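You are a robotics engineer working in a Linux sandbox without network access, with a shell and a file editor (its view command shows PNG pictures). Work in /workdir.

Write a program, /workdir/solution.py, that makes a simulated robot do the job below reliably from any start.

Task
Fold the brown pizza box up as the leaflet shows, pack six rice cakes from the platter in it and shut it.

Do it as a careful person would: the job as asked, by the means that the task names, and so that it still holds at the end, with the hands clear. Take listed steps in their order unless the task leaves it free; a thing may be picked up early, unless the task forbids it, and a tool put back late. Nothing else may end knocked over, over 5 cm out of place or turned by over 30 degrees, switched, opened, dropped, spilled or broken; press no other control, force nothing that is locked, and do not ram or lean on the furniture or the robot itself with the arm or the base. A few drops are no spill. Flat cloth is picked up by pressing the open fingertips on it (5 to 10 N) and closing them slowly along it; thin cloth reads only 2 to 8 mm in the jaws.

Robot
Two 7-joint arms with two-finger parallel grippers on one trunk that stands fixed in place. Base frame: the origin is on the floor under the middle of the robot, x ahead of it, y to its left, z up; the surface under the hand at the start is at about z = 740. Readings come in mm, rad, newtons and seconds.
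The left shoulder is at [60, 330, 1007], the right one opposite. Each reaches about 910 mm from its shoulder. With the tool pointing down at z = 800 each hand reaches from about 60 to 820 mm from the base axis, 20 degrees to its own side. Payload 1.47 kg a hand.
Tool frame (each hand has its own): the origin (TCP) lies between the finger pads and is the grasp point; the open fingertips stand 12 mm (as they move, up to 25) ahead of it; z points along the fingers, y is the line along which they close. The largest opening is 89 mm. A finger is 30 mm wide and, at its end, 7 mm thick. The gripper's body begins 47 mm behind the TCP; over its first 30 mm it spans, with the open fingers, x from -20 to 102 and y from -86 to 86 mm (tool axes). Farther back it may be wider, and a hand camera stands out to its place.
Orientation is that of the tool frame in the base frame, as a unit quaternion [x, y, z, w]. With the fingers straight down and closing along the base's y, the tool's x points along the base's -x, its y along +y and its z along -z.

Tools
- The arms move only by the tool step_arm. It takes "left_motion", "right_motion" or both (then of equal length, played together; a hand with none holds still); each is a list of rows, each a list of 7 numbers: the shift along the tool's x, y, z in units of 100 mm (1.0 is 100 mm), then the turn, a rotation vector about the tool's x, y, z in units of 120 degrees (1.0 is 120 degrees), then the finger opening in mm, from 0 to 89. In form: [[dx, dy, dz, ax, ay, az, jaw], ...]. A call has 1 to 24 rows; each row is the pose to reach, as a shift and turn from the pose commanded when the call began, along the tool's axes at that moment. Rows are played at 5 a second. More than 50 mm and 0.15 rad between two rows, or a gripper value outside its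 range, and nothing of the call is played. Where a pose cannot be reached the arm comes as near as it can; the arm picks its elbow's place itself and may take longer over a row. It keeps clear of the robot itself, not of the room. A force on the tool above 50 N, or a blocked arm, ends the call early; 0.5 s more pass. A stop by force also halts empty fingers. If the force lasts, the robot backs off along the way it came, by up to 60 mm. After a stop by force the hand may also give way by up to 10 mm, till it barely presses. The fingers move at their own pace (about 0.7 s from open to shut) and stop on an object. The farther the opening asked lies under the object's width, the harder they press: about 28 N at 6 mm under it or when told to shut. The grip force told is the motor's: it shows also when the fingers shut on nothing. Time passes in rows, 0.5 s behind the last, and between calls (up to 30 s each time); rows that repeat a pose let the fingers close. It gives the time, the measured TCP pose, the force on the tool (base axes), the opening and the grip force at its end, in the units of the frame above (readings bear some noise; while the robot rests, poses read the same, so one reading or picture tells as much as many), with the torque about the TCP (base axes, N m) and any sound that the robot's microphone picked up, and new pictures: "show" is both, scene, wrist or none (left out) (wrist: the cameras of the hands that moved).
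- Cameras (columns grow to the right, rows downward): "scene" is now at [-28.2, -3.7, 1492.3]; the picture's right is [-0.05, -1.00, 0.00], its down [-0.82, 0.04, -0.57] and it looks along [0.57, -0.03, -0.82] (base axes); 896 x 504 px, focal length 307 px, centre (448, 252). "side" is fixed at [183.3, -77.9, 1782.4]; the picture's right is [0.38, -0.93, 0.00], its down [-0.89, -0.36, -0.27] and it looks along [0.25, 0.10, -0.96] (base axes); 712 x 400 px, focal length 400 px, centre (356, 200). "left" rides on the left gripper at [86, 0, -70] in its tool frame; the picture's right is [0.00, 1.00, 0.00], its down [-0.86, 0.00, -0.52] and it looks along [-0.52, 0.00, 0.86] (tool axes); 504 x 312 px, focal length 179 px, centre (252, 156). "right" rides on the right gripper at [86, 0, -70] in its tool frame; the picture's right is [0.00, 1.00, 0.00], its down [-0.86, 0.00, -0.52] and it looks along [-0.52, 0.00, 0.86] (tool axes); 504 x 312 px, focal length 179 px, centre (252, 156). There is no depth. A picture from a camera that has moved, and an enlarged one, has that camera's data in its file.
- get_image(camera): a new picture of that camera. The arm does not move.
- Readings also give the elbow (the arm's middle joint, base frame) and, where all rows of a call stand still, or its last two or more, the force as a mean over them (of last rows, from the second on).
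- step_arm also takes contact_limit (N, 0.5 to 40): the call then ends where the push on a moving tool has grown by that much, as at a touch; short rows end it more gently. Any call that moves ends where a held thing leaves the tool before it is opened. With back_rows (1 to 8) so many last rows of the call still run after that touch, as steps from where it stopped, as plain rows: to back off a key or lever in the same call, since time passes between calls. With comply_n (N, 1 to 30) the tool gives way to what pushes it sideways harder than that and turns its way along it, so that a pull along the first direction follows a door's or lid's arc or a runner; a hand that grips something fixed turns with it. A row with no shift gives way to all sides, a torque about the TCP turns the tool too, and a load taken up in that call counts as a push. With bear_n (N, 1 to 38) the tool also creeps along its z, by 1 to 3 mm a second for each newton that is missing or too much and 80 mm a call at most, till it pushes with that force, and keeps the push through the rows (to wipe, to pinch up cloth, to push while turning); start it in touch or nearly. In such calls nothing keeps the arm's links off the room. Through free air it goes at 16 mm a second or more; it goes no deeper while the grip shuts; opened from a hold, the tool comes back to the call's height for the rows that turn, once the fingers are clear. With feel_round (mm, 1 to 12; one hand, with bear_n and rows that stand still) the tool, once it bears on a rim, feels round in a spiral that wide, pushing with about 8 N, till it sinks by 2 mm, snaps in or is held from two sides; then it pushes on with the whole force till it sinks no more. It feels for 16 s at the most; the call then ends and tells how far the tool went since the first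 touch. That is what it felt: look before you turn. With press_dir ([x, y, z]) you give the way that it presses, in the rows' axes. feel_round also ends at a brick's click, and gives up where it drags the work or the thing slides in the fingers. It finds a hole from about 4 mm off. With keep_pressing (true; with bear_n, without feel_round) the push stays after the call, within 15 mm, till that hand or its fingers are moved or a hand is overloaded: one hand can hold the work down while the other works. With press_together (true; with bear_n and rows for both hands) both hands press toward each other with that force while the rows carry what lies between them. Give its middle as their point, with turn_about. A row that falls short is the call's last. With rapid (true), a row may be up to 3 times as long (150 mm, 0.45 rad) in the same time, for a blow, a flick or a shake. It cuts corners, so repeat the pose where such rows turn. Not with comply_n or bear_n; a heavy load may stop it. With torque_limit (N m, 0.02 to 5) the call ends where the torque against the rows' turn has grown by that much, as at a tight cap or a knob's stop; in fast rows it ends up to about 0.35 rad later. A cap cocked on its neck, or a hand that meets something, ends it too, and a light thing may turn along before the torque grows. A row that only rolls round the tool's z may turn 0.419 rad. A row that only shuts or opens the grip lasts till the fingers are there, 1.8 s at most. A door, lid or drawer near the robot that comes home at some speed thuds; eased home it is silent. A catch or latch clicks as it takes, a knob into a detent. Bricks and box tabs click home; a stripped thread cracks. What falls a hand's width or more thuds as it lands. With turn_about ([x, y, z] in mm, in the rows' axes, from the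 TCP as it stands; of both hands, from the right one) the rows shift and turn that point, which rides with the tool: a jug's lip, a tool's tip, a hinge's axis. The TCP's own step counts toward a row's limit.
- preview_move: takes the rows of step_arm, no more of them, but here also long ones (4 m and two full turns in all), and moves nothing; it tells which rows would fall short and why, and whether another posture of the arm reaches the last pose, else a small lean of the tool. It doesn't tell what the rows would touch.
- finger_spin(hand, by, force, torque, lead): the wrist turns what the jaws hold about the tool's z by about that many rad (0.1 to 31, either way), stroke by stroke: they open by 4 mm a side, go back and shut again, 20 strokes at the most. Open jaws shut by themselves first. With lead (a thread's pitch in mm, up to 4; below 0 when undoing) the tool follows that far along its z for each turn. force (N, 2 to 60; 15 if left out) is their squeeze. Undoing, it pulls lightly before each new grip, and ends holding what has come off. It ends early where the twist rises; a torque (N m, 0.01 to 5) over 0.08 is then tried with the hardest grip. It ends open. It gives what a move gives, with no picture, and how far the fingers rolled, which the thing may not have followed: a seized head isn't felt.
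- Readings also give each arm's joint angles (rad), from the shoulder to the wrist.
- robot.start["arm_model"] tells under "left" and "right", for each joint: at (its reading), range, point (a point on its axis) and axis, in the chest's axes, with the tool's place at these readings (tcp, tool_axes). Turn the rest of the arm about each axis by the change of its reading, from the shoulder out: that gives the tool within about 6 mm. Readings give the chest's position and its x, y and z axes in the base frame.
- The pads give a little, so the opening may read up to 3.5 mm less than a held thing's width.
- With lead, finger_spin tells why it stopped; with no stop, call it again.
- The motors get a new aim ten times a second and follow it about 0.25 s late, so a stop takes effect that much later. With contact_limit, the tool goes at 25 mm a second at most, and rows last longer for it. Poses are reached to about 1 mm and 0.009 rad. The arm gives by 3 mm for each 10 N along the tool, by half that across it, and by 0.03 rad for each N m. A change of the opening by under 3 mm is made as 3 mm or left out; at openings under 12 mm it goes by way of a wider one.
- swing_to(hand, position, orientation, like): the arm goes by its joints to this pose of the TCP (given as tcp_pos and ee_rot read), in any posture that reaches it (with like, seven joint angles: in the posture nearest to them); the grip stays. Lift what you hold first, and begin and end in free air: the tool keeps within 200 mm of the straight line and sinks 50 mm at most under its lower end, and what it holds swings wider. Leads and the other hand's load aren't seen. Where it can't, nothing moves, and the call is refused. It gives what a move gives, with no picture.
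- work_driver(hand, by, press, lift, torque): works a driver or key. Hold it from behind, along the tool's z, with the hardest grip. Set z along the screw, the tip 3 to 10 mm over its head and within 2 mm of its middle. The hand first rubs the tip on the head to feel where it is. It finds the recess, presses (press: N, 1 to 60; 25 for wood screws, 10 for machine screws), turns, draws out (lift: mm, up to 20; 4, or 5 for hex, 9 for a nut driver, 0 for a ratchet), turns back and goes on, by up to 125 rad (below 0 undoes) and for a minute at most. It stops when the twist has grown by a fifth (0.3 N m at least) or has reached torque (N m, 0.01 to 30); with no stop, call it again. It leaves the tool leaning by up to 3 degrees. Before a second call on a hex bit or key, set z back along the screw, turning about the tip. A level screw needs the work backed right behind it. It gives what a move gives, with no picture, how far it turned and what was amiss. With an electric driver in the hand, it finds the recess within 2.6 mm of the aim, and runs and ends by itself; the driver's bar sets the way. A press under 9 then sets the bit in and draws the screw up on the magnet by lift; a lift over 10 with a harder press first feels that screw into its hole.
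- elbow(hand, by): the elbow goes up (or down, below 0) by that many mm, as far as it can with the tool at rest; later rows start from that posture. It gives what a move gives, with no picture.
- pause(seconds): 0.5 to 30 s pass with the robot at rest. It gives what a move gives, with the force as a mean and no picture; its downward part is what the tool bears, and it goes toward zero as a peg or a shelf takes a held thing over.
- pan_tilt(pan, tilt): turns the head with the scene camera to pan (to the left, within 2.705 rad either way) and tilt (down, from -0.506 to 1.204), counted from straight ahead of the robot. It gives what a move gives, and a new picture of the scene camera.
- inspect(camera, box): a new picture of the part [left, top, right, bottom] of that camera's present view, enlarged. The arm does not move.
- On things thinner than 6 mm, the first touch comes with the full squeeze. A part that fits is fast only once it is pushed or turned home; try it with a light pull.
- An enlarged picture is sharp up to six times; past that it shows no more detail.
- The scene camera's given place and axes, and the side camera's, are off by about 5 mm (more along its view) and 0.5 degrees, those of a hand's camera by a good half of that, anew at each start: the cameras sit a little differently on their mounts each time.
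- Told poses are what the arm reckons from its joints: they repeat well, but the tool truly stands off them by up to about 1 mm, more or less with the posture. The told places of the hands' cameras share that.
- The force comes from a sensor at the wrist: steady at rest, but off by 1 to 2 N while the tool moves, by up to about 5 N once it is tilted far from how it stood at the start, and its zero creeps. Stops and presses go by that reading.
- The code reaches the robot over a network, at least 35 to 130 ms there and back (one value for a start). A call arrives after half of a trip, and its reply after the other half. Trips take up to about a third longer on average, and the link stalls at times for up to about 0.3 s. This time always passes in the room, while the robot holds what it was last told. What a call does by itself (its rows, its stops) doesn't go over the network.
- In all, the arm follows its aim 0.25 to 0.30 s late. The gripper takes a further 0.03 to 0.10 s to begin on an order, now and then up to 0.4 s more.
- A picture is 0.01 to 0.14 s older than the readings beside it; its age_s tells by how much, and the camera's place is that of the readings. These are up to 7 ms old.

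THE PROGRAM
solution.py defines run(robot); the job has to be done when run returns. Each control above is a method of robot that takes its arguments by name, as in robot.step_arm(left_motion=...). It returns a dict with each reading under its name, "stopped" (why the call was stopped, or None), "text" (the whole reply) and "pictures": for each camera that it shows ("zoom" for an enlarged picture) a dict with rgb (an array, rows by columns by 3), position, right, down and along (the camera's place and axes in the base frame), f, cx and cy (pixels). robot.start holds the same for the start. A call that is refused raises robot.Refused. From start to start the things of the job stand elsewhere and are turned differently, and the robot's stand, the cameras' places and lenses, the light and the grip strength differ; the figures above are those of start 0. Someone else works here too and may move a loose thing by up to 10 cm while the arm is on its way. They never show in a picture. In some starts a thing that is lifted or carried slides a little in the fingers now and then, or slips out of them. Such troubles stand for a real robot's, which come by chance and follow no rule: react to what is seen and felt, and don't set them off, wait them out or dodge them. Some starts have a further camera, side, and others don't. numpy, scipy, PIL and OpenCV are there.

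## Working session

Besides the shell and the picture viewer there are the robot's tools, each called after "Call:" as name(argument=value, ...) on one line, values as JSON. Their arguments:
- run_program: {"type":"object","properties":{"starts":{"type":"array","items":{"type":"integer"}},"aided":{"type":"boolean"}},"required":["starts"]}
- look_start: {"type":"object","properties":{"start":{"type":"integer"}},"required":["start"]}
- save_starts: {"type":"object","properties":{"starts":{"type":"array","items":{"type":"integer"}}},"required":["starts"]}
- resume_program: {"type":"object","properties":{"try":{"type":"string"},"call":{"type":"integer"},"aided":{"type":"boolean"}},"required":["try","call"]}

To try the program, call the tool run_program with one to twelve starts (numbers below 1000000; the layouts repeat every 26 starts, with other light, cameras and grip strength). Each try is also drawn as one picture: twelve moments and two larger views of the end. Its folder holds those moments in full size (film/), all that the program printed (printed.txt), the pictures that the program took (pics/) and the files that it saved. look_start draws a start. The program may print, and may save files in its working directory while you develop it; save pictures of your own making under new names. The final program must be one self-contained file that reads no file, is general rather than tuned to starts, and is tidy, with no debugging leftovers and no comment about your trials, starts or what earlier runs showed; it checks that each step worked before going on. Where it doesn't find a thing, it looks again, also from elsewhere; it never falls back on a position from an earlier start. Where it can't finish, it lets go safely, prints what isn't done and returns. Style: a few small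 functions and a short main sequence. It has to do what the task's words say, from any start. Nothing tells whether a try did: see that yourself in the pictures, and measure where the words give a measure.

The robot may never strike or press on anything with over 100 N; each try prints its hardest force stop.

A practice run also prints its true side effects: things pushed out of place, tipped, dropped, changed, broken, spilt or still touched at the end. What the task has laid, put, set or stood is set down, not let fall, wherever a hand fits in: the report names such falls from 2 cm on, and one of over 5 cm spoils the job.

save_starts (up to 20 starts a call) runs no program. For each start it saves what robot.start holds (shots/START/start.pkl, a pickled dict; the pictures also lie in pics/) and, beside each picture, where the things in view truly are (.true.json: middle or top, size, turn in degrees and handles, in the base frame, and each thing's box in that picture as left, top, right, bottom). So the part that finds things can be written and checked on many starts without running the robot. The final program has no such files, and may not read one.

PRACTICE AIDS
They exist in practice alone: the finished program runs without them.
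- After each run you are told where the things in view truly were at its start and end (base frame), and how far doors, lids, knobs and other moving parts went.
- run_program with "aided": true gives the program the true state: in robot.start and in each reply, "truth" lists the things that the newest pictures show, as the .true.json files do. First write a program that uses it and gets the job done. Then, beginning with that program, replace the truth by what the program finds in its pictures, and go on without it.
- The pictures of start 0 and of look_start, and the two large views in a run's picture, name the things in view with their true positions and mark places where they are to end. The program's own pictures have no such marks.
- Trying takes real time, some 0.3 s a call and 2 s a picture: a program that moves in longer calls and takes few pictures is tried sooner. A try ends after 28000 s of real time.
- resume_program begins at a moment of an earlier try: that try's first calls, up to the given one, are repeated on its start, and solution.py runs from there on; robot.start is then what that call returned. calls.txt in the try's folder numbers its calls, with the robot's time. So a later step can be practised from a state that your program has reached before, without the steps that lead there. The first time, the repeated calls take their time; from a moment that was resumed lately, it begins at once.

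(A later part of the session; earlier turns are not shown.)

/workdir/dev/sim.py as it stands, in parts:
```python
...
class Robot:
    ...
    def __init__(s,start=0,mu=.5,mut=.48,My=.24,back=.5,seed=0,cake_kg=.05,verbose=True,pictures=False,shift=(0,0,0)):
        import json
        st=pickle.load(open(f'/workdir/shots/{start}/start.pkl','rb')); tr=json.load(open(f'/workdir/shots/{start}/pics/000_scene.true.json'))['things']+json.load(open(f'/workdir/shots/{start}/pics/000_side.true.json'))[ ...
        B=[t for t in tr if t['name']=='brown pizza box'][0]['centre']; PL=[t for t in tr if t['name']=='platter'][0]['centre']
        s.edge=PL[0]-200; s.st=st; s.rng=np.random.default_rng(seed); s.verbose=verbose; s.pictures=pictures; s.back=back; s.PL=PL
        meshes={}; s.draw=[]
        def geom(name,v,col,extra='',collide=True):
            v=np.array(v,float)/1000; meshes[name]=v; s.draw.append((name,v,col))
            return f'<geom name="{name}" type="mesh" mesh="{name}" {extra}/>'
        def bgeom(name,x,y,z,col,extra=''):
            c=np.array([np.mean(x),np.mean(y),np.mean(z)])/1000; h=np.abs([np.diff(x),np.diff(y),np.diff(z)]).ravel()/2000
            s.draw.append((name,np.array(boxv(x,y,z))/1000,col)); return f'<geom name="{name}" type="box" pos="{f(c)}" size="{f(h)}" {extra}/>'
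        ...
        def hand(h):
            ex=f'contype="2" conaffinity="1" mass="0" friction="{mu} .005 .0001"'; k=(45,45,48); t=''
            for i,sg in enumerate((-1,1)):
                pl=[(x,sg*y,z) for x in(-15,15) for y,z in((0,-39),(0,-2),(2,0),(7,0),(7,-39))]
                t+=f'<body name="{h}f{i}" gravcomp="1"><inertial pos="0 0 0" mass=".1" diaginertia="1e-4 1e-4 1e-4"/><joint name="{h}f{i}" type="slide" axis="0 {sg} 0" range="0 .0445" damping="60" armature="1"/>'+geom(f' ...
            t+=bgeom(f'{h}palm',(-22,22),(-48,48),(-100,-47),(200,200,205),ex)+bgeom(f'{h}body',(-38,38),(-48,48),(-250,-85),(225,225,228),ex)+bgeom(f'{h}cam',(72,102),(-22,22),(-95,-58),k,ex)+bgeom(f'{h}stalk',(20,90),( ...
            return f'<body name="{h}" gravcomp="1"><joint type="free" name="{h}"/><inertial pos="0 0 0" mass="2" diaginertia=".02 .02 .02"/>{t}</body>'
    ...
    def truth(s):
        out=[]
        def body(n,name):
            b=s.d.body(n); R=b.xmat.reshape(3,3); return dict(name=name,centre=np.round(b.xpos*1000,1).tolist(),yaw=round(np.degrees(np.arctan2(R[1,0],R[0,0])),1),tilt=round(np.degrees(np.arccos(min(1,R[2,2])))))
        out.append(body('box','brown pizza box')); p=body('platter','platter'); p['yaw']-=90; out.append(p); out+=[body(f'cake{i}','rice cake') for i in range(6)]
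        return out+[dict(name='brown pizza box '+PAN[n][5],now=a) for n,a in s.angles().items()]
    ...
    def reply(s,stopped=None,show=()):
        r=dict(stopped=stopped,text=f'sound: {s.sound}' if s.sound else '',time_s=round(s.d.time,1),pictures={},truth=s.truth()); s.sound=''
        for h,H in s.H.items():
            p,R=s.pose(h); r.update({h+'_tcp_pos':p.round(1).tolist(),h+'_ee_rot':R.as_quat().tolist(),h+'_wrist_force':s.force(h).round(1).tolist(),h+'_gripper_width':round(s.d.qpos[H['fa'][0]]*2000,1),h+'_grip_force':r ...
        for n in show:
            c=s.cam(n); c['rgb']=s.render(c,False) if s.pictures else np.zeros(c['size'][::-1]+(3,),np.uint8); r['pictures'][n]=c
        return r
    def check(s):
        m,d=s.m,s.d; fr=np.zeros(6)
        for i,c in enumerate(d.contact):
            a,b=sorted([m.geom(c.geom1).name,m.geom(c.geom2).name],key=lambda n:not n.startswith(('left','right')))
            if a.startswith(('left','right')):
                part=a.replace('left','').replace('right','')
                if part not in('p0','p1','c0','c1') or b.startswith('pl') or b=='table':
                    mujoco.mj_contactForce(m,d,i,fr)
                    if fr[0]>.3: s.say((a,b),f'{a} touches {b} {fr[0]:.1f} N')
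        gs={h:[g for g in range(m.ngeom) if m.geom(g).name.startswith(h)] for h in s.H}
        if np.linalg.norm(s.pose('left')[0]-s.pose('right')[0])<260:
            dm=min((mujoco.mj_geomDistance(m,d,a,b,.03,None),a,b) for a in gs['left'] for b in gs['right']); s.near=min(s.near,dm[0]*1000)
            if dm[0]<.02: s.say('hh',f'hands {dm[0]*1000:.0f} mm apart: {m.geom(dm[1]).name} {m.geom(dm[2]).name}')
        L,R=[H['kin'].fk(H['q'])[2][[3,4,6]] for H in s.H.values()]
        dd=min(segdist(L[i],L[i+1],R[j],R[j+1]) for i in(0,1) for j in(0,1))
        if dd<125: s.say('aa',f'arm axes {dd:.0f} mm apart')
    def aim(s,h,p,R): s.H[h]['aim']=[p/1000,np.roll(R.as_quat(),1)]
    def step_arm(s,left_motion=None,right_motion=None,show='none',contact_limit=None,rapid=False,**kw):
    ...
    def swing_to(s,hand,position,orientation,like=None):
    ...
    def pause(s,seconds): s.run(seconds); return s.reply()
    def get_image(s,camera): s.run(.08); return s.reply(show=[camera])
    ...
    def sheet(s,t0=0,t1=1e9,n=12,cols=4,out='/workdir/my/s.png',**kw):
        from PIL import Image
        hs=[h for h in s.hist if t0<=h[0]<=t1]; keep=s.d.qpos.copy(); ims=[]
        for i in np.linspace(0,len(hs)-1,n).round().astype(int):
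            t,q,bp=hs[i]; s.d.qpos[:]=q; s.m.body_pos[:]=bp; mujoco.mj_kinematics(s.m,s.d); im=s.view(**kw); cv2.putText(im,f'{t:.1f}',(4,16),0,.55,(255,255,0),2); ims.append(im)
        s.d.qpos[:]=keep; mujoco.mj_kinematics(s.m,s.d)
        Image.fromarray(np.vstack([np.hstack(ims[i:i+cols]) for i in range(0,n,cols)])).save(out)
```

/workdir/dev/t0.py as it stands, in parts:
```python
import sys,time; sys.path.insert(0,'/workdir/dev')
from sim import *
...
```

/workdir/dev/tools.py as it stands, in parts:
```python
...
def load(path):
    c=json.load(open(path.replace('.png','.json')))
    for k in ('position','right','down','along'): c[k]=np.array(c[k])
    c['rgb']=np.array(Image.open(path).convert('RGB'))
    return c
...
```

```bash
cd /workdir/dev && cat > lib1.py <<'E'
from collections import namedtuple
import cv2
import numpy as np
from scipy.spatial.transform import Rotation

X, Y, Z = np.eye(3)
HANDS = ("left", "right")
TABLE = 740.0
CARD = 3.0
Pose = namedtuple("Pose", "p R jaw")


def vec(*values):
    return np.array(values, float)


def turn(axis, degrees):
    return Rotation.from_rotvec(np.asarray(axis, float) * np.radians(degrees))


def heading(degrees):
    return turn(Z, degrees).apply(X)


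def tool(camera, towards=0, lean=0):
    """Fingers down, the camera on the side `camera`, the hand leaning `towards` by `lean` (degrees)."""
    return turn(heading(towards + 90), lean) * turn(Z, camera - 180) * turn(Y, 180)


def tip_length(jaw):
    return np.interp(jaw, [0, 15, 30, 45, 60, 75, 89], [24.2, 24.9, 24.8, 23.4, 20.7, 17, 12.1])


def tip_at(point, R, jaw=0, x=0, y=0):
    """The pose that brings the spot (x, y) in the plane of the fingertips to a point."""
    return Pose(np.asarray(point, float) - R.apply([x, y, tip_length(jaw)]), R, jaw)


def shifted(pose, by=(0, 0, 0), jaw=None):
    return Pose(pose.p + by, pose.R, pose.jaw if jaw is None else jaw)


def between(a, b, step):
    spin = (a.R.inv() * b.R).as_rotvec()
    limit = 0.3 if np.abs(spin[:2]).max() < 1e-4 else 0.14
    n = max(1, int(np.ceil(max(np.linalg.norm(b.p - a.p) / step, np.linalg.norm(spin) / limit))))
    return [Pose(a.p + (b.p - a.p) * k / n, a.R * Rotation.from_rotvec(spin * k / n), b.jaw) for k in range(1, n + 1)]


class Rig:
    def __init__(self, robot):
        self.robot, self.last = robot, robot.start
        self.aim = {hand: self.pose(hand) for hand in HANDS}

    def pose(self, hand):
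        r = self.last
        return Pose(vec(*r[hand + "_tcp_pos"]), Rotation.from_quat(r[hand + "_ee_rot"]), min(89, max(0, r[hand + "_gripper_width"])))

    def force(self, hand):
        return vec(*self.last[hand + "_wrist_force"])

    def move(self, step=45, options={}, **ways):
        paths = {}
        for hand, way in ways.items():
            way = [self.aim[hand]] + ([way] if isinstance(way, Pose) else list(way))
            paths[hand] = [pose for a, b in zip(way, way[1:]) for pose in between(a, b, step)]
        length = max(map(len, paths.values()))
        for start in range(0, length, 24):
            rows = {}
            for hand, path in paths.items():
                part = (path + path[-1:] * length)[start:min(length, start + 24)]
                p, back = self.aim[hand].p, self.aim[hand].R.inv()
                rows[hand + "_motion"] = [[*back.apply(q.p - p) / 100, *(back * q.R).as_rotvec() / np.radians(120), float(q.jaw)] for q in part]
                self.aim[hand] = part[-1]
            self.last = self.robot.step_arm(**rows, **options)
            short = [hand for hand in paths if np.linalg.norm(self.pose(hand).p - self.aim[hand].p) > 4 + 0.8 * np.linalg.norm(self.force(hand))]
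            if self.last["stopped"] or short:
                print('SHORT/STOP', short, self.last["stopped"], [self.pose(h).p - self.aim[h].p for h in paths], extra(self.last))
                for hand in paths:
                    self.aim[hand] = self.pose(hand)._replace(jaw=self.aim[hand].jaw)
                return False
        return True

    def swing(self, hand, pose):
        side = 1 if hand == "left" else -1
        bearing = np.arctan2(pose.p[1] - 330 * side, pose.p[0] - 60)
        camera = turn(Z, -np.degrees(bearing)).apply(pose.R.apply(X))
        like = [-side * bearing, 0, 0, 1.7, 0, 1.4, np.arctan2(camera[1], camera[0])]
        self.last = self.robot.swing_to(hand=hand, position=pose.p.tolist(), orientation=pose.R.as_quat().tolist(), like=[float(q) for q in like])
        self.aim[hand] = pose._replace(jaw=self.aim[hand].jaw)


def mirrored(outline):
    return [(-u, v) for u, v in outline]


def both(outline):
    return outline + mirrored(outline)[::-1]


SIDE = [(86.5, -88), (136.5, -88), (136.5, 88), (86.5, 88)]
FRONT_EAR = [(89.5, -88), (134, -88), (134, -127), (124, -147), (89.5, -147)]
BACK_EAR = [(89.5, 88), (134, 88), (134, 124), (124, 144), (89.5, 144)]
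WING = [(82, 147.5), (90.5, 149.7), (98.5, 155.5), (107.5, 165.7), (116, 179), (124, 192), (124, 289), (82, 305)]
Panel = namedtuple("Panel", "parent pivot axis outline")
PANELS = {
    "box": Panel(None, None, None, both([(86.5, -91.5), (86.5, 91.5)])),
    "nS": Panel("box", -86.5 * X, Y, mirrored(SIDE)),
    "fS": Panel("box", 86.5 * X, -Y, SIDE),
    "nFE": Panel("nS", -88 * Y, -X, mirrored(FRONT_EAR)),
    "fFE": Panel("fS", -88 * Y, -X, FRONT_EAR),
    "nBE": Panel("nS", 88 * Y, X, mirrored(BACK_EAR)),
    "fBE": Panel("fS", 88 * Y, X, BACK_EAR),
    "FW": Panel("box", -91.5 * Y, -X, both([(87, -91.5), (87, -141.5)])),
    "WT": Panel("FW", -141.5 * Y, -X, both([(83, -141.5), (83, -148.5)])),
    "IW": Panel("WT", -148.5 * Y, -X, both([(83, -148.5), (81, -195.5)])),
    "BW": Panel("box", 91.5 * Y, X, both([(86.5, 91.5), (86.5, 141.5)])),
    "LID": Panel("BW", 141.5 * Y, X, both([(82, 141.5), (82, 314)])),
    "nW": Panel("LID", -82 * X, Y, mirrored(WING)),
    "fW": Panel("LID", 82 * X, -Y, WING),
    "FL": Panel("LID", 314 * Y, X, both([(77, 314), (65.5, 354)])),
}


class Box(dict):
    """x, y, yaw of the floor and the angle of each crease."""

    def but(self, **changes):
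        return Box(self, **changes)

    def frame(self, name):
        panel = PANELS[name]
        if panel.parent is None:
            return turn(Z, self["yaw"]), vec(self["x"], self["y"], TABLE + CARD / 2)
        R, t = self.frame(panel.parent)
        fold = turn(panel.axis, self.get(name, 0))
        return R * fold, t + R.apply(panel.pivot - fold.apply(panel.pivot))

    def at(self, u, v, w=0, on="box"):
        R, t = self.frame(on)
        return R.apply([u, v, w]) + t

    def way(self, u, v, w=0, on="box"):
        return self.frame(on)[0].apply([u, v, w])

    def tool(self, camera, towards=0, lean=0):
        return tool(camera + self["yaw"], towards + self["yaw"], lean)
E
cat > dbg.py <<'E'

import builtins
np.set_printoptions(precision=1, suppress=True, linewidth=200)
_log=open('log.txt','w') if not globals().get('LOCAL') else None
def print(*a,**k): builtins.print(*a,file=_log,flush=True)
SHORT={'left side':'nS','right side':'fS','left front ear':'nFE','right front ear':'fFE','left back ear':'nBE','right back ear':'fBE','front wall':'FW','wall top':'WT','inner wall':'IW','back wall':'BW','lid':'LID','lid flap':'FL','left lid wing':'nW','right lid wing':'fW'}
def extra(r): return [l[:260] for l in r['text'].split('\n') if l and not l.startswith(('time_s','left_','right_','chest','head','left joints','right joints','stopped'))] or ''
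def truth(r):
    d={}
    for t in r.get('truth',[]):
        if t['name']=='brown pizza box': d.update(x=t['centre'][0],y=t['centre'][1],yaw=t['yaw'],tilt=t['tilt'])
        elif t['name'].startswith('brown') and 'now' in t: d[SHORT[t['name'][16:]]]=t['now']
    return d
def fmt(d): return ' '.join(f'{k}={v:.0f}' if k!='yaw' else f'yaw={v:.1f}' for k,v in d.items() if abs(v)>1.5 or k=='yaw')
def peek(rig,box,cam,tag='',update=True):
    d=truth(rig.robot.get_image(camera=cam)); print(f"   {tag} t={rig.last['time_s']}:",fmt(d))
    if update: box.update(d)
    return d
def brief(rig,tag,*hands):
    for h in hands: print(f"{tag} {h[0]} t={rig.last['time_s']} e={rig.pose(h).p-rig.aim[h].p} F={rig.force(h)} w={rig.last[h+'_gripper_width']} g={rig.last[h+'_grip_force']}",extra(rig.last))
def thing(r,name): return [t for t in r['truth'] if t['name']==name]
E
cat > x1.py <<'E'

def drag(rig, box, x):
    R = tool(0, 180, 30)
    def spots(b, off, z): return dict(left=tip_at(b.at(124+off,240,z-1.5),R,x=-15), right=tip_at(b.at(136.5+off,-60,z-1.5),R,x=-15))
    a,b,c,d=spots(box,15,60),spots(box,15,-1.0),spots(box.but(x=x),0,-1.0),spots(box.but(x=x),8,40)
    for h in HANDS: rig.swing(h,a[h]); brief(rig,'swing',h); print(rig.last[h+'_joint angles'])
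    rig.move(step=15,**b); brief(rig,'down',*HANDS)
    rig.move(step=20,**c); brief(rig,'pulled',*HANDS)
    rig.move(**d)
def hold(rig,hand,P,R,x=0,y=0):
    rig.move(**{hand:[shifted(rig.aim[hand],Z*40),tip_at(P+Z*60,R,0,x,y),tip_at(P+Z*6,R,0,x,y)]})
    rig.move(step=5,**{hand:tip_at(P-Z*9-X*3,R,0,x,y)}); brief(rig,'hold',hand)
def under(box,name,u,v,th):
    b=box.but(**{name:th}); lean=np.interp(th,[55,90],[35,0])
    return tip_at(b.at(u,v,-1.5,name)-15*box.but(**{name:max(th,55)}).way(-1,0,0,name),box.tool(0,180,lean),0,15)
def ear(box,name,th):
    b=box.but(**{name:th}); R=box.tool(0); n=b.way(0,0,1,name); n[2]=0; n/=np.linalg.norm(n); m=np.abs(R.inv().apply(n))
    P=b.at(-128,-88-38,-1.5,name); return tip_at(P-n*max(15*m[0]+7*m[1],8.5*m[0]+13*m[1])-Z*15,R)
def run(robot):
    rig=Rig(robot); var=globals().get('VAR',{307:0,384:1,401:2,331:3}.get(round(robot.start['pictures']['scene']['f']),2))
    box=Box(truth(robot.start)); edge=thing(robot.start,'platter')[0]['centre'][0]-200
    drag(rig,box,edge+95); peek(rig,box,'right','dragged')
    def folds(hand,fn,name,seq,low=0):
        last=low
        for th,wait in seq:
            rig.move(**{hand:[fn(t) for t in np.r_[np.arange(last,th,9),th]]}); brief(rig,f'at{th}',hand); peek(rig,box,hand,f'at{th}')
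            if wait: rig.last=robot.pause(seconds=wait); brief(rig,'waited',hand)
            last=max(low,th*.5-14)
            rig.move(**{hand:[fn(t) for t in np.r_[np.arange(th,last,-14),last]]}); peek(rig,box,hand,'rel')
    if var in(0,1):
        hold(rig,'left',box.at(-15,50,1.5),tool(0,90,30),y=7)
        f=under(box,'nS',-136.5,-20,0)
        rig.move(right=[shifted(f,vec(-35,0,70)),shifted(f,vec(-25,0,-3)),shifted(f,vec(-4,0,0))])
        folds('right',lambda t:under(box,'nS',-136.5,-20,t),'nS',[(90,6),(90,0),(90,0)] if var==0 else [(132,0)])
        if var==1:
            f=ear(box,'nFE',-15); rig.move(right=[shifted(rig.aim['right'],vec(-10,0,30)),shifted(f,Z*30),f])
            folds('right',lambda t:ear(box,'nFE',t),'nFE',[(60,0),(90,0),(130,0),(165,0)],-5)
    if var==2:
        hold(rig,'right',box.at(-20,160,1.5),tool(0,-90,35),y=-7)
        f=under(box,'nW',-124,265,0)
        rig.move(left=[shifted(rig.aim['left'],Z*40),shifted(f,vec(-35,0,70)),shifted(f,vec(-25,0,-3)),shifted(f,vec(-4,0,0))])
        folds('left',lambda t:under(box,'nW',-124,265,t),'nW',[(60,0),(90,0),(130,0)])
    if var==3:
        hold(rig,'right',box.at(-15,0,1.5),tool(0,-90,35),y=-7)
        def lift(t):
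            b=box.but(BW=t); return tip_at(b.at(-124,250,-1.5,'LID')+15*b.way(.574,0,-.819,'LID'),turn(X,min(t,40)*0-45*0)*box.tool(0,180,35),0,15)
        f=lift(0); rig.move(left=[shifted(rig.aim['left'],Z*40),shifted(f,vec(-35,0,70)),shifted(f,vec(-25,0,-3)),shifted(f,vec(-4,0,0))])
        def lift(t):
            b=box.but(BW=t); R=box.tool(0,np.interp(t,[0,30,70],[180,150,100]),35)
            return tip_at(b.at(np.interp(t,[0,50],[-115,-70]),250,np.interp(t,[0,50],[-14,-10]),'LID'),R,0,15)
        folds('left',lift,'BW',[(45,0),(90,0)]); peek(rig,box,'scene','end')
E
cat > loc.py <<'E'
import sys,time; sys.path.insert(0,'/workdir/dev')
from sim import Robot
def go(files,start=0,glob={},**kw):
    src=''.join(open(f'/workdir/dev/{f}.py').read() for f in files); G=dict(LOCAL=True,**glob); exec(compile(src,'sol','exec'),G)
    r=Robot(start,**kw)
    try: G['run'](r)
    except Exception:
        import traceback; traceback.print_exc()
    print('END',round(r.d.time,1),G['fmt'](G['truth'](r.reply())),'maxF',round(r.maxF,1)); return r
E
python3 -c "
from loc import *
for v in (1,2,3):
    r=go(['lib1','dbg','x1'],0,dict(VAR=v))
r.sheet(10,99,az=150)
" 2>&1 | cut -c1-170
```

```text
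swing l t=2.7 e=[ 0.  -0.5  0.1] F=[0. 0. 0.] w=88.7 g=0.0 
[-0.134, 0.277, 0.104, 2.393, 0.158, -0.051, -0.201]
swing r t=6.7 e=[ 0.  -0.2  0.3] F=[0. 0. 0.] w=88.7 g=0.0 
[1.156, 0.726, -0.57, 1.74, 0.017, 0.371, 0.768]
down l t=8.3 e=[0. 0. 1.] F=[ 0.  -0.   2.4] w=-1.0 g=17.8 
down r t=8.3 e=[ 0. -0.  1.] F=[ 0.  -0.   2.4] w=-1.0 g=17.8 
pulled l t=9.8 e=[0.7 0.  1. ] F=[1.7 0.  3.3] w=-1.0 g=17.8 
pulled r t=9.8 e=[ 0.8 -0.   1. ] F=[ 1.  -0.1  1.4] w=-1.0 g=17.8 
   dragged t=10.6: x=394 y=117 yaw=0.0
hold l t=14.4 e=[ 2.4  0.2 15.4] F=[ 5.8  0.7 40.4] w=-1.3 g=15.7 
at132 r t=21.5 e=[-2.  0.  2.] F=[-5.  -0.1  5. ] w=-1.0 g=17.8 
   at132 t=21.5: x=394 y=117 yaw=0.1 nS=127
   rel t=24.0: x=394 y=117 yaw=0.2 nS=61
at60 r t=28.4 e=[-0.6 -0.3 -0.2] F=[-1.4 -0.8 -0.4] w=-1.0 g=17.8 
   at60 t=28.4: x=394 y=117 yaw=0.2 nS=80 nFE=43
   rel t=30.0: x=394 y=117 yaw=0.2 nS=66 nFE=33
at90 r t=32.6 e=[-0.3 -0.7  0.1] F=[-0.7 -1.5  0.2] w=-1.0 g=17.7 
   at90 t=32.6: x=394 y=117 yaw=0.2 nS=75 nFE=88
   rel t=34.5: x=394 y=117 yaw=0.2 nS=62 nFE=44
at130 r t=37.5 e=[ 0.2 -1.1  0.4] F=[ 0.4 -2.4  0.8] w=-1.0 g=17.6 
   at130 t=37.5: x=394 y=117 yaw=0.2 nS=58 nFE=132
   rel t=39.6: x=394 y=117 yaw=0.2 nS=61 nFE=64
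at165 r t=43.0 e=[ 0.4 -0.4  0.4] F=[ 1.1 -1.   0.8] w=-1.0 g=17.7 
   at165 t=43.0: x=394 y=117 yaw=0.2 nS=51 nFE=167
   rel t=45.2: x=394 y=117 yaw=0.2 nS=61 nFE=83
END 45.3 x=394 y=117 yaw=0.2 nS=61 nFE=83 maxF 43.5
swing l t=2.7 e=[ 0.  -0.5  0.1] F=[0. 0. 0.] w=88.7 g=0.0 
[-0.134, 0.277, 0.104, 2.393, 0.158, -0.051, -0.201]
swing r t=6.7 e=[ 0.  -0.2  0.3] F=[0. 0. 0.] w=88.7 g=0.0 
[1.156, 0.726, -0.57, 1.74, 0.017, 0.371, 0.768]
down l t=8.3 e=[0. 0. 1.] F=[ 0.  -0.   2.4] w=-1.0 g=17.8 
down r t=8.3 e=[ 0. -0.  1.] F=[ 0.  -0.   2.4] w=-1.0 g=17.8 
pulled l t=9.8 e=[0.7 0.  1. ] F=[1.7 0.  3.3] w=-1.0 g=17.8 
pulled r t=9.8 e=[ 0.8 -0.   1. ] F=[ 1.  -0.1  1.4] w=-1.0 g=17.8 
   dragged t=10.6: x=394 y=117 yaw=0.0
hold r t=14.4 e=[ 2.3 -0.3 16.4] F=[ 5.4 -0.9 42. ] w=-1.3 g=15.7 
  [sim 15.5] left UNREACHABLE by 28 mm 3 deg at [306. 375. 820.] q=[ 0.1 -0.6  0.1  3.1  2.  -0.1 -1.8]
  [sim 18.0] left UNREACHABLE by 35 mm 3 deg at [259. 382. 764.] q=[-0.1 -0.5 -0.3  3.1  2.6  0.2 -3. ]
at60 l t=19.3 e=[-1.9  0.4 -1. ] F=[-4.6  1.1 -2.4] w=-1.0 g=17.9 
   at60 t=19.3: x=393 y=117 yaw=-0.3 nW=57
   rel t=21.0: x=393 y=117 yaw=-0.4 nW=26
  [sim 21.1] left UNREACHABLE by 42 mm 4 deg at [254. 383. 750.] q=[-0.1 -0.4 -0.3  3.1  2.6  0.3 -3. ]
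at90 l t=24.2 e=[-2.1  0.2 -0.1] F=[-5.2  0.2  0.6] w=-1.0 g=17.8 
   at90 t=24.2: x=392 y=117 yaw=-0.7 nW=86
  [sim 25.3] left UNREACHABLE by 43 mm 4 deg at [267. 384. 771.] q=[-0.2 -0.5  0.   3.1  2.5  0.2 -2.7]
   rel t=26.4: x=392 y=117 yaw=-0.8 nW=41
at130 l t=30.1 e=[-2.6  0.2  2.1] F=[-6.3  0.5  5.2] w=-1.0 g=17.8 
   at130 t=30.1: x=392 y=117 yaw=-1.1 nW=121
  [sim 31.4] left UNREACHABLE by 14 mm 1 deg at [280. 384. 782.] q=[ 0.2 -0.4 -0.1  3.1  1.8 -0.1 -1.8]
   rel t=32.5: x=392 y=117 yaw=-1.2 nW=59
END 32.6 x=392 y=117 yaw=-1.2 nW=59 maxF 44.0
swing l t=2.7 e=[ 0.  -0.5  0.1] F=[0. 0. 0.] w=88.7 g=0.0 
[-0.134, 0.277, 0.104, 2.393, 0.158, -0.051, -0.201]
swing r t=6.7 e=[ 0.  -0.2  0.3] F=[0. 0. 0.] w=88.7 g=0.0 
[1.156, 0.726, -0.57, 1.74, 0.017, 0.371, 0.768]
down l t=8.3 e=[0. 0. 1.] F=[ 0.  -0.   2.4] w=-1.0 g=17.8 
down r t=8.3 e=[ 0. -0.  1.] F=[ 0.  -0.   2.4] w=-1.0 g=17.8 
pulled l t=9.8 e=[0.7 0.  1. ] F=[1.7 0.  3.3] w=-1.0 g=17.8 
pulled r t=9.8 e=[ 0.8 -0.   1. ] F=[ 1.  -0.1  1.4] w=-1.0 g=17.8 
   dragged t=10.6: x=394 y=117 yaw=0.0
hold r t=14.4 e=[ 2.4 -0.3 16.4] F=[ 6.1 -1.  46. ] w=-1.3 g=15.7 
  [sim 15.5] left UNREACHABLE by 18 mm 2 deg at [306. 364. 820.] q=[ 0.1 -0.6  0.2  3.1  2.1 -0.1 -1.8]
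  [sim 18.1] leftl1 touches nW 8.3 N
SHORT/STOP ['left'] force on right [array([-22.7,  23.7, -52.2])] 
at45 l t=18.6 e=[0. 0. 0.] F=[ 0.5  1.2 -1. ] w=-1.0 g=17.7 
   at45 t=18.6: x=395 y=118 yaw=-1.5 BW=24 LID=10 nW=4
SHORT/STOP ['left'] force on right [array([  8. , -16.2,  37.6])] 
   rel t=19.5: x=396 y=118 yaw=-2.2 BW=28 LID=10 nW=4
  [sim 19.6] left UNREACHABLE by 5 mm 1 deg at [274. 363. 801.] q=[ 0.5 -0.8 -0.8  3.1  2.1 -0.3 -2.5]
SHORT/STOP ['left'] force on right [array([-29.9, 143.2, -98.4])] 
at90 l t=21.0 e=[0. 0. 0.] F=[ 0.6  1.2 -0.9] w=-1.0 g=17.7 
   at90 t=21.0: x=397 y=118 yaw=-3.2 BW=28 LID=10 nW=4
  [sim 21.3] leftl1 touches nW 10.6 N
  [sim 21.7] leftcam touches FL 3.8 N
  [sim 22.3] leftpalm touches nW 8.2 N
  [sim 22.3] leftl0 touches nW 3.2 N
   rel t=24.0: x=399 y=118 yaw=-5.1 BW=15 LID=7 nW=44
   end t=24.0: x=399 y=118 yaw=-5.1 BW=15 LID=6 nW=44
END 24.2 x=399 y=118 yaw=-5.1 BW=15 LID=6 nW=44 maxF 56.8
```

```bash
cd /workdir/dev && python3 - <<'E'
import json,pickle
for s in list(range(27))+[52,78]:
    tr=sum([json.load(open(f'/workdir/shots/{s}/pics/000_{c}.true.json'))['things'] for c in('scene','side')],[]); st=pickle.load(open(f'/workdir/shots/{s}/start.pkl','rb'))
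    B=[t for t in tr if t['name']=='brown pizza box'][0]; P=[t for t in tr if t['name']=='platter'][0]
    print(s,B['centre'][:2],P['centre'][:2],round(st['pictures']['scene']['f'],1),end=' | ')
E
cat >> lib1.py <<'E'


def touch(point, R, direction, jaw=0):
    """The pose in which the closed fingertips, coming along `direction`, just touch a point."""
    x, y, _ = np.tanh(8 * R.inv().apply(direction))
    return tip_at(point, R, jaw, 15 * x, 7 * y)
E
python3 - <<'E'
s=open('/workdir/dev/x1.py').read()
s=s.replace("""tip_at(P+Z*60,R,0,x,y),tip_at(P+Z*6,R,0,x,y)]})""","""touch(P+Z*60,R,-Z),touch(P+Z*6,R,-Z)]})""").replace("tip_at(P-Z*9-X*3,R,0,x,y)","touch(P-Z*9,R,-Z)")
a=s.index("        def lift(t):"); b=s.index("        folds('left',lift")
s=s[:a]+"""        def lift(t):
            b=box.but(BW=t); R=box.tool(0,np.interp(t,[0,25,60],[180,140,90]),np.interp(t,[0,25,60,100],[40,45,45,10]))
            return touch(b.at(np.interp(t,[0,10,45],[-112,-112,-60]),np.interp(t,[0,45],[265,290]),np.interp(t,[0,25,45],[-14,-14,-2]),'LID'),R,b.way(0,0,1,'LID'))
        f=lift(0); rig.move(left=[shifted(rig.aim['left'],Z*40),shifted(f,vec(-45,0,70)),shifted(f,vec(-35,0,-3)),shifted(f,vec(-4,0,0))])
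"""+s[b:]
open('/workdir/dev/x1.py','w').write(s)
E
python3 -c "
from loc import *
for v in (2,3):
    r=go(['lib1','dbg','x1'],3,dict(VAR=v))
r.sheet(14,99,az=150)
" 2>&1 | cut -c1-170 | grep -v '^swing\|^\[\|^down\|^pulled'
```

```text
0 [463.0, 117.0] [500.0, -205.0] 306.8 | Traceback (most recent call last):
  File "<string>", line 4, in <module>
    r=go(['lib1','dbg','x1'],3,dict(VAR=v))
  File "/workdir/dev/loc.py", line 5, in go
    r=Robot(start,**kw)
  File "/workdir/dev/sim.py", line 52, in __init__
    B=[t for t in tr if t['name']=='brown pizza box'][0]['centre']; PL=[t for t in tr if t['name']=='platter'][0]['centre']
                                                                       ~~~~~~~~~~~~~~~~~~~~~~~~~~~~~~~~~~~~~~~^^^
IndexError: list index out of rangeTraceback (most recent call last):
  File "<stdin>", line 4, in <module>
IndexError: list index out of range
```

View /workdir/my/s.png

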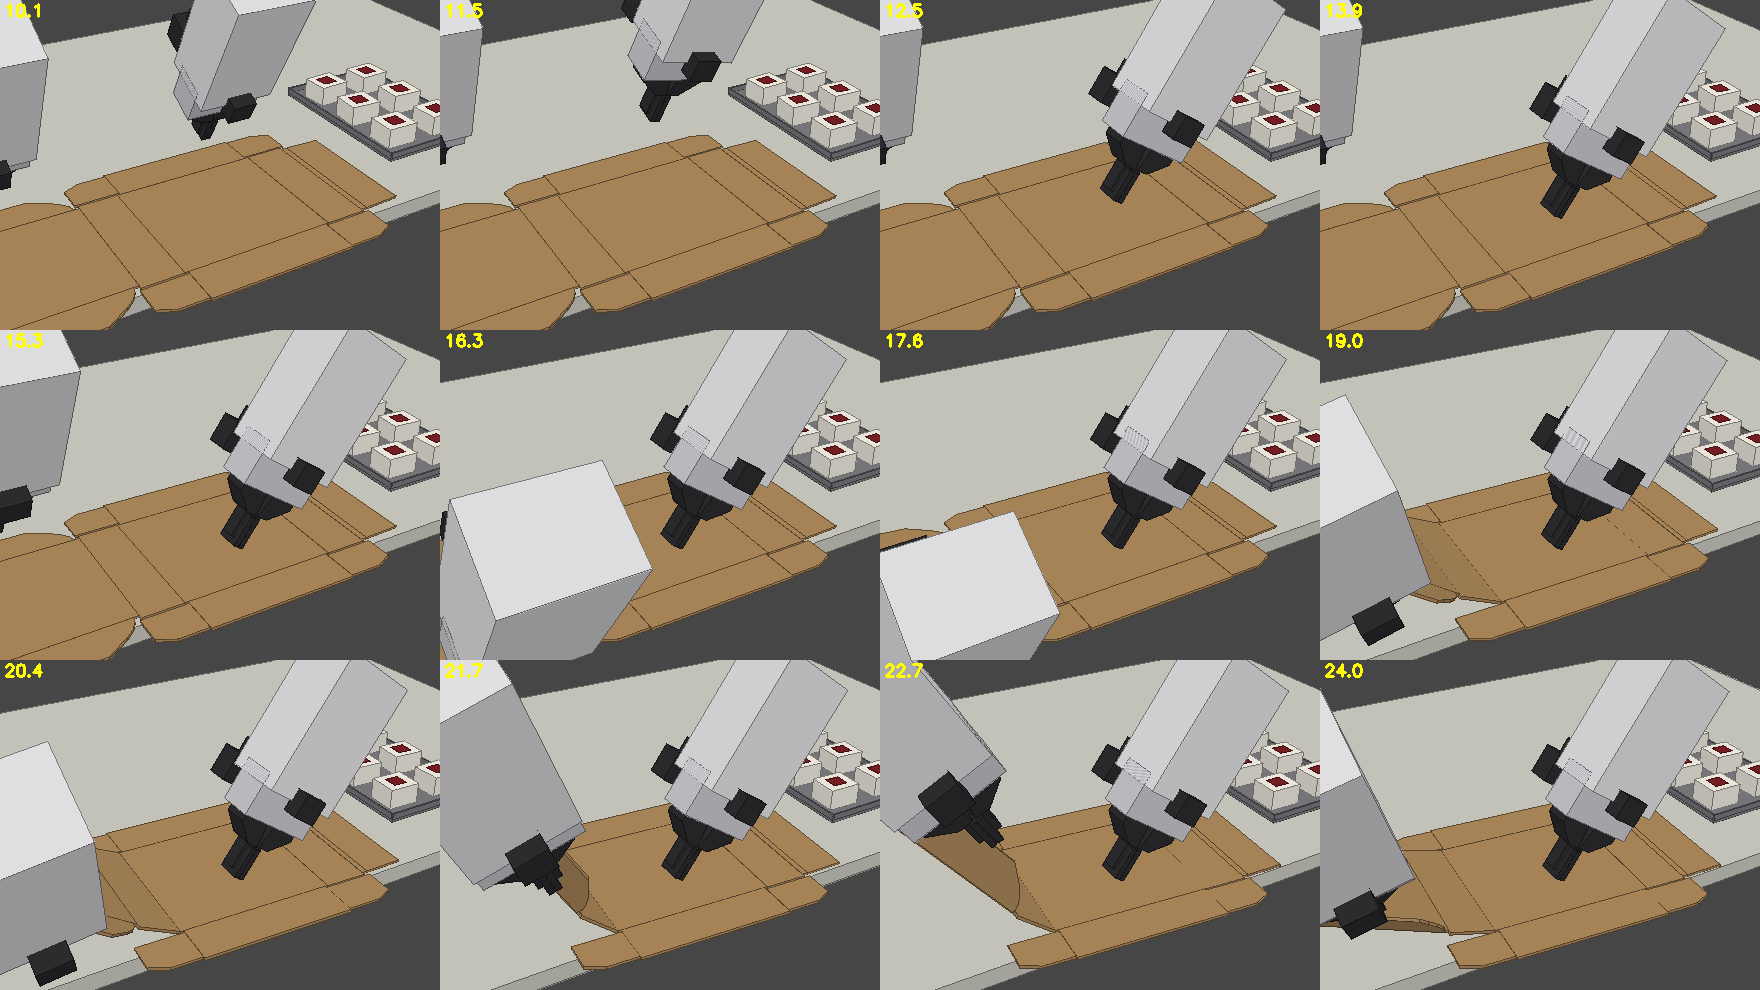

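```bash
cd /workdir/dev && python3 - <<'E'
import json,pickle,glob
L={}
for s in list(range(27))+[52,78]:
    tr=sum([json.load(open(f))['things'] for f in glob.glob(f'/workdir/shots/{s}/pics/*.true.json')],[]); st=pickle.load(open(f'/workdir/shots/{s}/start.pkl','rb'))
    B=[t for t in tr if t['name']=='brown pizza box'][0]; P=[t for t in tr if t['name']=='platter']; C=sorted({tuple(t['centre'][:2]) for t in tr if t['name']=='rice cake'})
    p=P[0]['centre'][:2] if P else [500 if s%26==0 else B['centre'][0],B['centre'][1]-321]
    L[s]=[B['centre'],p]
    print(s,[int(x) for x in B['centre'][:2]],[int(x) for x in p],'' if P else '?',round(st['pictures']['scene']['f'],1),end=' | ')
json.dump(L,open('layouts.json','w'))
s=open('sim.py').read()
a=s.index("; tr=json.load("); b=s.index("        s.edge=")
s=s[:a]+"; B,PL=json.load(open('/workdir/dev/layouts.json'))[str(start)]\n"+s[b:]
open('sim.py','w').write(s)
E
```

```text
0 [463, 117] [500, -205]  306.8 | 1 [600, 116] [600, -205] ? 364.9 | 2 [650, 116] [650, -205]  388.7 | 3 [600, 116] [600, -205] ? 370.0 | 4 [600, 116] [600, -205] ? 404.7 | 5 [600, 116] [600, -205]  305.3 | 6 [600, 116] [600, -205]  383.5 | 7 [500, 116] [500, -205] ? 317.5 | 8 [600, 116] [600, -205] ? 391.9 | 9 [500, 116] [500, -205]  350.2 | 10 [600, 116] [600, -205] ? 394.1 | 11 [500, 66] [500, -255]  313.5 | 12 [650, 116] [650, -205]  392.2 | 13 [600, 116] [600, -205]  408.5 | 14 [600, 116] [600, -205]  310.1 | 15 [600, 116] [600, -205]  316.0 | 16 [500, 16] [500, -305]  325.5 | 17 [550, 66] [550, -255]  343.6 | 18 [600, 116] [600, -205] ? 342.3 | 19 [600, 116] [600, -205]  353.0 | 20 [550, 66] [550, -255]  344.2 | 21 [500, 16] [500, -305] ? 416.6 | 22 [600, 116] [600, -205]  328.6 | 23 [500, 116] [500, -205] ? 400.5 | 24 [500, 66] [500, -255]  372.3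 | 25 [600, 66] [600, -255]  312.1 | 26 [463, 117] [500, -205]  383.7 | 52 [463, 117] [500, -205]  401.0 | 78 [463, 117] [500, -204] ? 330.7 | 
```

```bash
cd /workdir/dev && python3 - <<'E'
s=open('/workdir/dev/x1.py').read()
a=s.index("        def lift(t):")
s=s[:a]+"""        def lift(t):
            b=box.but(BW=t,LID=min(t,8)); R=box.tool(0,180,40)
            return tip_at(b.at(-124,250,-1.5,'LID')+R.apply(Z)*17,R,0,15)
        f=lift(0); rig.move(left=[shifted(rig.aim['left'],Z*40),shifted(f,vec(-45,0,70)),shifted(f,vec(-35,0,-3)),shifted(f,vec(-4,0,0))])
        rig.move(left=[lift(t) for t in range(0,37,4)]); brief(rig,'up','left'); peek(rig,box,'left','up')
        rig.move(left=[lift(t) for t in (28,20,14)]+[shifted(lift(10),vec(-30,0,0)),shifted(lift(10),vec(-30,0,90))]); peek(rig,box,'left','rel'); peek(rig,box,'scene','rel')
        def push(t):
            b=box.but(BW=t,LID=0,FL=0); c=box.but(BW=max(t,55),LID=0,FL=0)
            return tip_at(b.at(0,354,-1.5,'FL')-20*c.way(0,1,0,'FL'),box.tool(270,90,np.interp(t,[55,90],[35,0])),0,15)
        f=push(8); rig.move(left=[shifted(f,vec(0,40,90)),shifted(f,vec(0,30,0)),f])
        folds('left',push,'BW',[(70,0),(100,0)],8); peek(rig,box,'scene','end')
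"""
s=s.replace("{307:0,384:1,401:2,331:3}","{307:0,384:1,312:2,344:3}")
open('/workdir/dev/x1.py','w').write(s)
E
python3 -c "
from loc import *
for v,s in ((2,25),(3,17)):
    r=go(['lib1','dbg','x1'],s,dict(VAR=v))
r.sheet(14,99,az=150)
" 2>&1 | cut -c1-170 | grep -v '^swing\|^\[\|^down\|^pulled'
```

```text
  [sim 9.5] rightp0 touches table 12.8 N
  [sim 9.5] rightp1 touches table 12.6 N
SHORT/STOP ['left', 'right'] force on right [array([56.7,  0. ,  1. ]), array([56.7, -0. ,  1. ])] 
   dragged t=10.9: x=546 y=66 yaw=0.0
hold r t=14.5 e=[ 0.2 -0.2  8.5] F=[-0.  -0.4 21.3] w=-1.1 g=16.7 
  [sim 15.8] left UNREACHABLE by 64 mm 6 deg at [370. 331. 809.] q=[ 0.3 -0.2 -0.3  3.1  0.1 -0.5 -0.1]
  [sim 16.6] leftp0 touches table 12.6 N
  [sim 16.6] leftp1 touches table 12.2 N
SHORT/STOP ['left'] force on left [array([-22.2,  -0.1,  15.7])] 
SHORT/STOP ['left'] force on left [array([-45.8,  -0.1, -22.9])] 
at60 l t=17.9 e=[0. 0. 0.] F=[-0.5 -0.   0.3] w=-1.0 g=17.8 
   at60 t=17.9: x=546 y=66 yaw=0.0
  [sim 18.8] leftp0 touches table 2.7 N
  [sim 18.8] leftp1 touches table 2.5 N
   rel t=19.7: x=546 y=66 yaw=-0.0
at90 l t=23.0 e=[0. 0. 0.] F=[0. 0. 0.] w=-1.0 g=17.8 
   at90 t=23.0: x=546 y=66 yaw=-0.0
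  [sim 24.7] leftp0 touches table 4.1 N
  [sim 24.7] leftp1 touches table 4.1 N
   rel t=25.2: x=546 y=66 yaw=-0.0
at130 l t=28.8 e=[-0.   0.   0.1] F=[0. 0. 0.] w=-1.0 g=17.8 
   at130 t=28.8: x=546 y=66 yaw=-0.0
   rel t=31.3: x=546 y=66 yaw=-0.0
END 31.4 x=546 y=66 yaw=-0.0 maxF 56.2
  [sim 8.5] leftp0 touches table 13.1 N
  [sim 8.5] leftp1 touches table 13.1 N
SHORT/STOP ['left', 'right'] force on left [array([40.7,  0. ,  1. ]), array([40.7, -0. ,  1. ])] 
   dragged t=9.9: x=480 y=66 yaw=0.0
hold r t=13.5 e=[ 0.2 -0.2  8.6] F=[-0.  -0.4 21.3] w=-1.1 g=16.7 
  [sim 14.6] left UNREACHABLE by 52 mm 5 deg at [376. 313. 818.] q=[ 0.7 -0.2 -0.4  3.1  0.4 -0.6 -0.2]
  [sim 15.2] left UNREACHABLE by 78 mm 10 deg at [301. 316. 769.] q=[ 1.   0.9 -0.7  3.1 -0.1 -1.5  0.7]
  [sim 16.5] leftp0 touches table 10.0 N
  [sim 16.5] leftp1 touches table 10.0 N
SHORT/STOP ['left'] force on left [array([ -17.2,   38.9, -101.2])] 
up l t=17.3 e=[0. 0. 0.] F=[0. 0. 0.] w=-1.0 g=17.8 
   up t=17.3: x=480 y=66 yaw=0.0
  [sim 18.0] left UNREACHABLE by 89 mm 10 deg at [340. 307. 788.] q=[ 0.5  0.2 -0.3  3.1  0.1 -1.   0.1]
   rel t=19.3: x=480 y=66 yaw=0.0
   rel t=19.3: x=480 y=66 yaw=0.0
  [sim 21.1] left UNREACHABLE by 259 mm 40 deg at [438. 432. 863.] q=[ 3.  -2.   0.8  2.7  1.8  2.9  3. ]
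  [sim 24.1] left UNREACHABLE by 235 mm 27 deg at [481. 362. 917.] q=[ 3.  -2.   0.6  2.3  1.8  3.1  3. ]
at70 l t=25.4 e=[ 0.1  0.5 -0.8] F=[0. 0. 0.] w=-1.0 g=17.8 
   at70 t=25.4: x=480 y=66 yaw=0.0
   rel t=27.6: x=480 y=66 yaw=0.0
  [sim 27.8] left UNREACHABLE by 304 mm 47 deg at [481. 418. 828.] q=[ 3.  -2.   0.9  2.6  1.9  2.9  3. ]
  [sim 30.2] left UNREACHABLE by 290 mm 25 deg at [ 481.  132. 1004.] q=[ 3.  -1.9 -0.3  1.7  1.6  3.1  3. ]
at100 l t=30.9 e=[ 0.2  0.4 -0.6] F=[0. 0. 0.] w=-1.0 g=17.8 
   at100 t=30.9: x=480 y=66 yaw=0.0
   rel t=33.5: x=480 y=66 yaw=0.0
   end t=33.5: x=480 y=66 yaw=0.0
END 33.7 x=480 y=66 yaw=0.0 maxF 76.5
```

```bash
cd /workdir/dev && python3 - <<'E'
s=open('sim.py').read()
s=s.replace("+geom(f'{h}p{i}',pl,k,ex)+","+bgeom(f'{h}p{i}',(-15,15),(0,sg*7),(-39,-2),k,ex)+bgeom(f'{h}t{i}',(-15,15),(sg*2,sg*7),(-6,0),k,ex)+").replace("('p0','p1','c0','c1') or b.startswith('pl') or b=='table'","('p0','p1','c0','c1','t0','t1') or b.startswith('pl') or (b=='table' and part[0]!='t')")
open('sim.py','w').write(s)
s=open('x1.py').read()
s=s.replace("{307:0,384:1,312:2,344:3}","{307:0,384:1,389:2,392:3}")
s=s.replace("0,0,0,name),box","0,0,0,name),box").replace("box.tool(0,180,lean),0,15)","turn(X,-20*(name=='nW'))*box.tool(0,180,lean),0,15)").replace("R=box.tool(0,180,40)","R=turn(X,-20)*box.tool(0,180,38)")
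open('x1.py','w').write(s)
E
python3 -c "
from loc import *
for v,s in ((2,2),(3,12)):
    r=go(['lib1','dbg','x1'],s,dict(VAR=v))
r.sheet(14,99,az=150)
" 2>&1 | cut -c1-170 | grep -v '^swing\|^\[\|^down\|^pulled'
```

```text
Traceback (most recent call last):
  File "/workdir/dev/loc.py", line 6, in go
    try: G['run'](r)
         ~~~~~~~~^^^
  File "sol", line 196, in run
  File "sol", line 180, in drag
  File "sol", line 89, in swing
  File "/workdir/dev/sim.py", line 218, in swing_to
    if not best: raise Refused('unreachable')
                 ^^^^^^^^^^^^^^^^^^^^^^^^^^^^
sim.Refused: unreachable
END 3.1 x=650 y=116 yaw=0.0 maxF 0
Traceback (most recent call last):
  File "/workdir/dev/loc.py", line 6, in go
    try: G['run'](r)
         ~~~~~~~~^^^
  File "sol", line 196, in run
  File "sol", line 180, in drag
  File "sol", line 89, in swing
  File "/workdir/dev/sim.py", line 218, in swing_to
    if not best: raise Refused('unreachable')
                 ^^^^^^^^^^^^^^^^^^^^^^^^^^^^
sim.Refused: unreachable
Traceback (most recent call last):
  File "<string>", line 5, in <module>
    r.sheet(14,99,az=150)
    ~~~~~~~^^^^^^^^^^^^^^
  File "/workdir/dev/sim.py", line 232, in sheet
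    t,q,bp=hs[i]; s.d.qpos[:]=q; s.m.body_pos[:]=bp; mujoco.mj_kinematics(s.m,s.d); im=s.view(**kw); cv2.putText(im,f'{t:.1f}',(4,16),0,.55,(255,255,0),2); ims.append(im)
           ~~^^^
IndexError: list index out of range
END 3.0 x=650 y=116 yaw=0.0 maxF 0
```

```bash
cd /workdir/dev && python3 - <<'E'
s=open('x1.py').read()
a=s.index("def drag"); b=s.index("def hold")
s=s[:a]+'''def drag(rig, box, x):
    def spot(b, off, z): return tip_at(b.at(135.3+off,68,z-1.5),b.tool(1.5,180,30),89,-15)
    rig.swing('left',spot(box,15,60)); brief(rig,'swing','left')
    rig.swing('right',Pose(vec(420,-200,900),tool(0),0)); brief(rig,'swing','right')
    rig.move(step=15,left=spot(box,15,-1)); brief(rig,'down','left')
    rig.move(step=20,left=[spot(box.but(x=x,yaw=0),0,-1),spot(box.but(x=x,yaw=0),8,40)]); brief(rig,'pulled','left')
'''+s[b:]
s=s.replace("peek(rig,box,'right','dragged')","peek(rig,box,'left','dragged')")
s=s.replace("        hold(rig,'right',box.at(-20,160","        rig.move(left=Pose(vec(480,450,900),tool(0),0)); hold(rig,'right',box.at(-20,160").replace("        hold(rig,'right',box.at(-15,0","        rig.move(left=Pose(vec(480,450,900),tool(0),0)); hold(rig,'right',box.at(-15,0")
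open('x1.py','w').write(s)
E
python3 -c "
from loc import *
for v,s in ((2,2),(3,12)):
    r=go(['lib1','dbg','x1'],s,dict(VAR=v))
r.sheet(14,99,az=150)
" 2>&1 | cut -c1-170 | grep -v '^swing\|^\[\|^down\|^pulled'
```

```text
   dragged t=11.0: x=550 y=116 yaw=0.2
hold r t=17.7 e=[-0.  -0.2  8.5] F=[-0.  -0.4 21.2] w=-1.1 g=16.7 
at60 l t=22.4 e=[-1.8  0.1 -1.1] F=[-4.   0.7 -3.3] w=-1.0 g=17.7 
   at60 t=22.4: x=550 y=116 yaw=-0.2 nW=57
   rel t=24.1: x=550 y=116 yaw=-0.3 nW=26
at90 l t=27.3 e=[-2.1 -0.1 -0.4] F=[-5.1 -0.1 -0.8] w=-1.0 g=17.8 
   at90 t=27.3: x=549 y=116 yaw=-0.6 nW=86
   rel t=29.6: x=549 y=116 yaw=-0.7 nW=41
at130 l t=33.2 e=[-2.9  0.1  2.2] F=[-7.3  0.3  5.4] w=-1.0 g=17.6 
   at130 t=33.2: x=548 y=116 yaw=-1.5 nW=120
   rel t=35.6: x=548 y=116 yaw=-1.7 nW=59
END 35.7 x=548 y=116 yaw=-1.7 nW=59 maxF 47.4
   dragged t=10.2: x=550 y=116 yaw=0.2
hold r t=16.4 e=[-0.  -0.2  8.6] F=[-0.  -0.4 21.3] w=-1.1 g=16.7 
up l t=21.5 e=[-0.4  0.3 -0.9] F=[-1.1  0.6 -1.9] w=-1.0 g=17.7 
   up t=21.5: x=551 y=116 yaw=0.2 BW=35 LID=10 nW=5
   rel t=23.3: x=551 y=116 yaw=0.2 BW=11 LID=-2
   rel t=23.3: x=551 y=116 yaw=0.2 BW=13
at70 l t=29.4 e=[-0.   0.8 -0.6] F=[-0.   0.8 -0.8] w=-1.0 g=17.8 
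   at70 t=29.4: x=551 y=116 yaw=0.2 BW=60 LID=12
   rel t=31.6: x=551 y=116 yaw=0.2 BW=22 LID=-2
at100 l t=34.9 e=[ 0.   0.7 -0.1] F=[-0.   1.  -0.2] w=-1.0 g=17.8 
   at100 t=34.9: x=551 y=116 yaw=0.2 BW=90 LID=12
   rel t=37.5: x=551 y=116 yaw=0.2 BW=37
   end t=37.5: x=551 y=116 yaw=0.2 BW=37
END 37.7 x=551 y=116 yaw=0.2 BW=37 maxF 48.4
```

```bash
cd /workdir && cat dev/lib1.py dev/dbg.py dev/x1.py > solution.py
```

```text
(no output)
```

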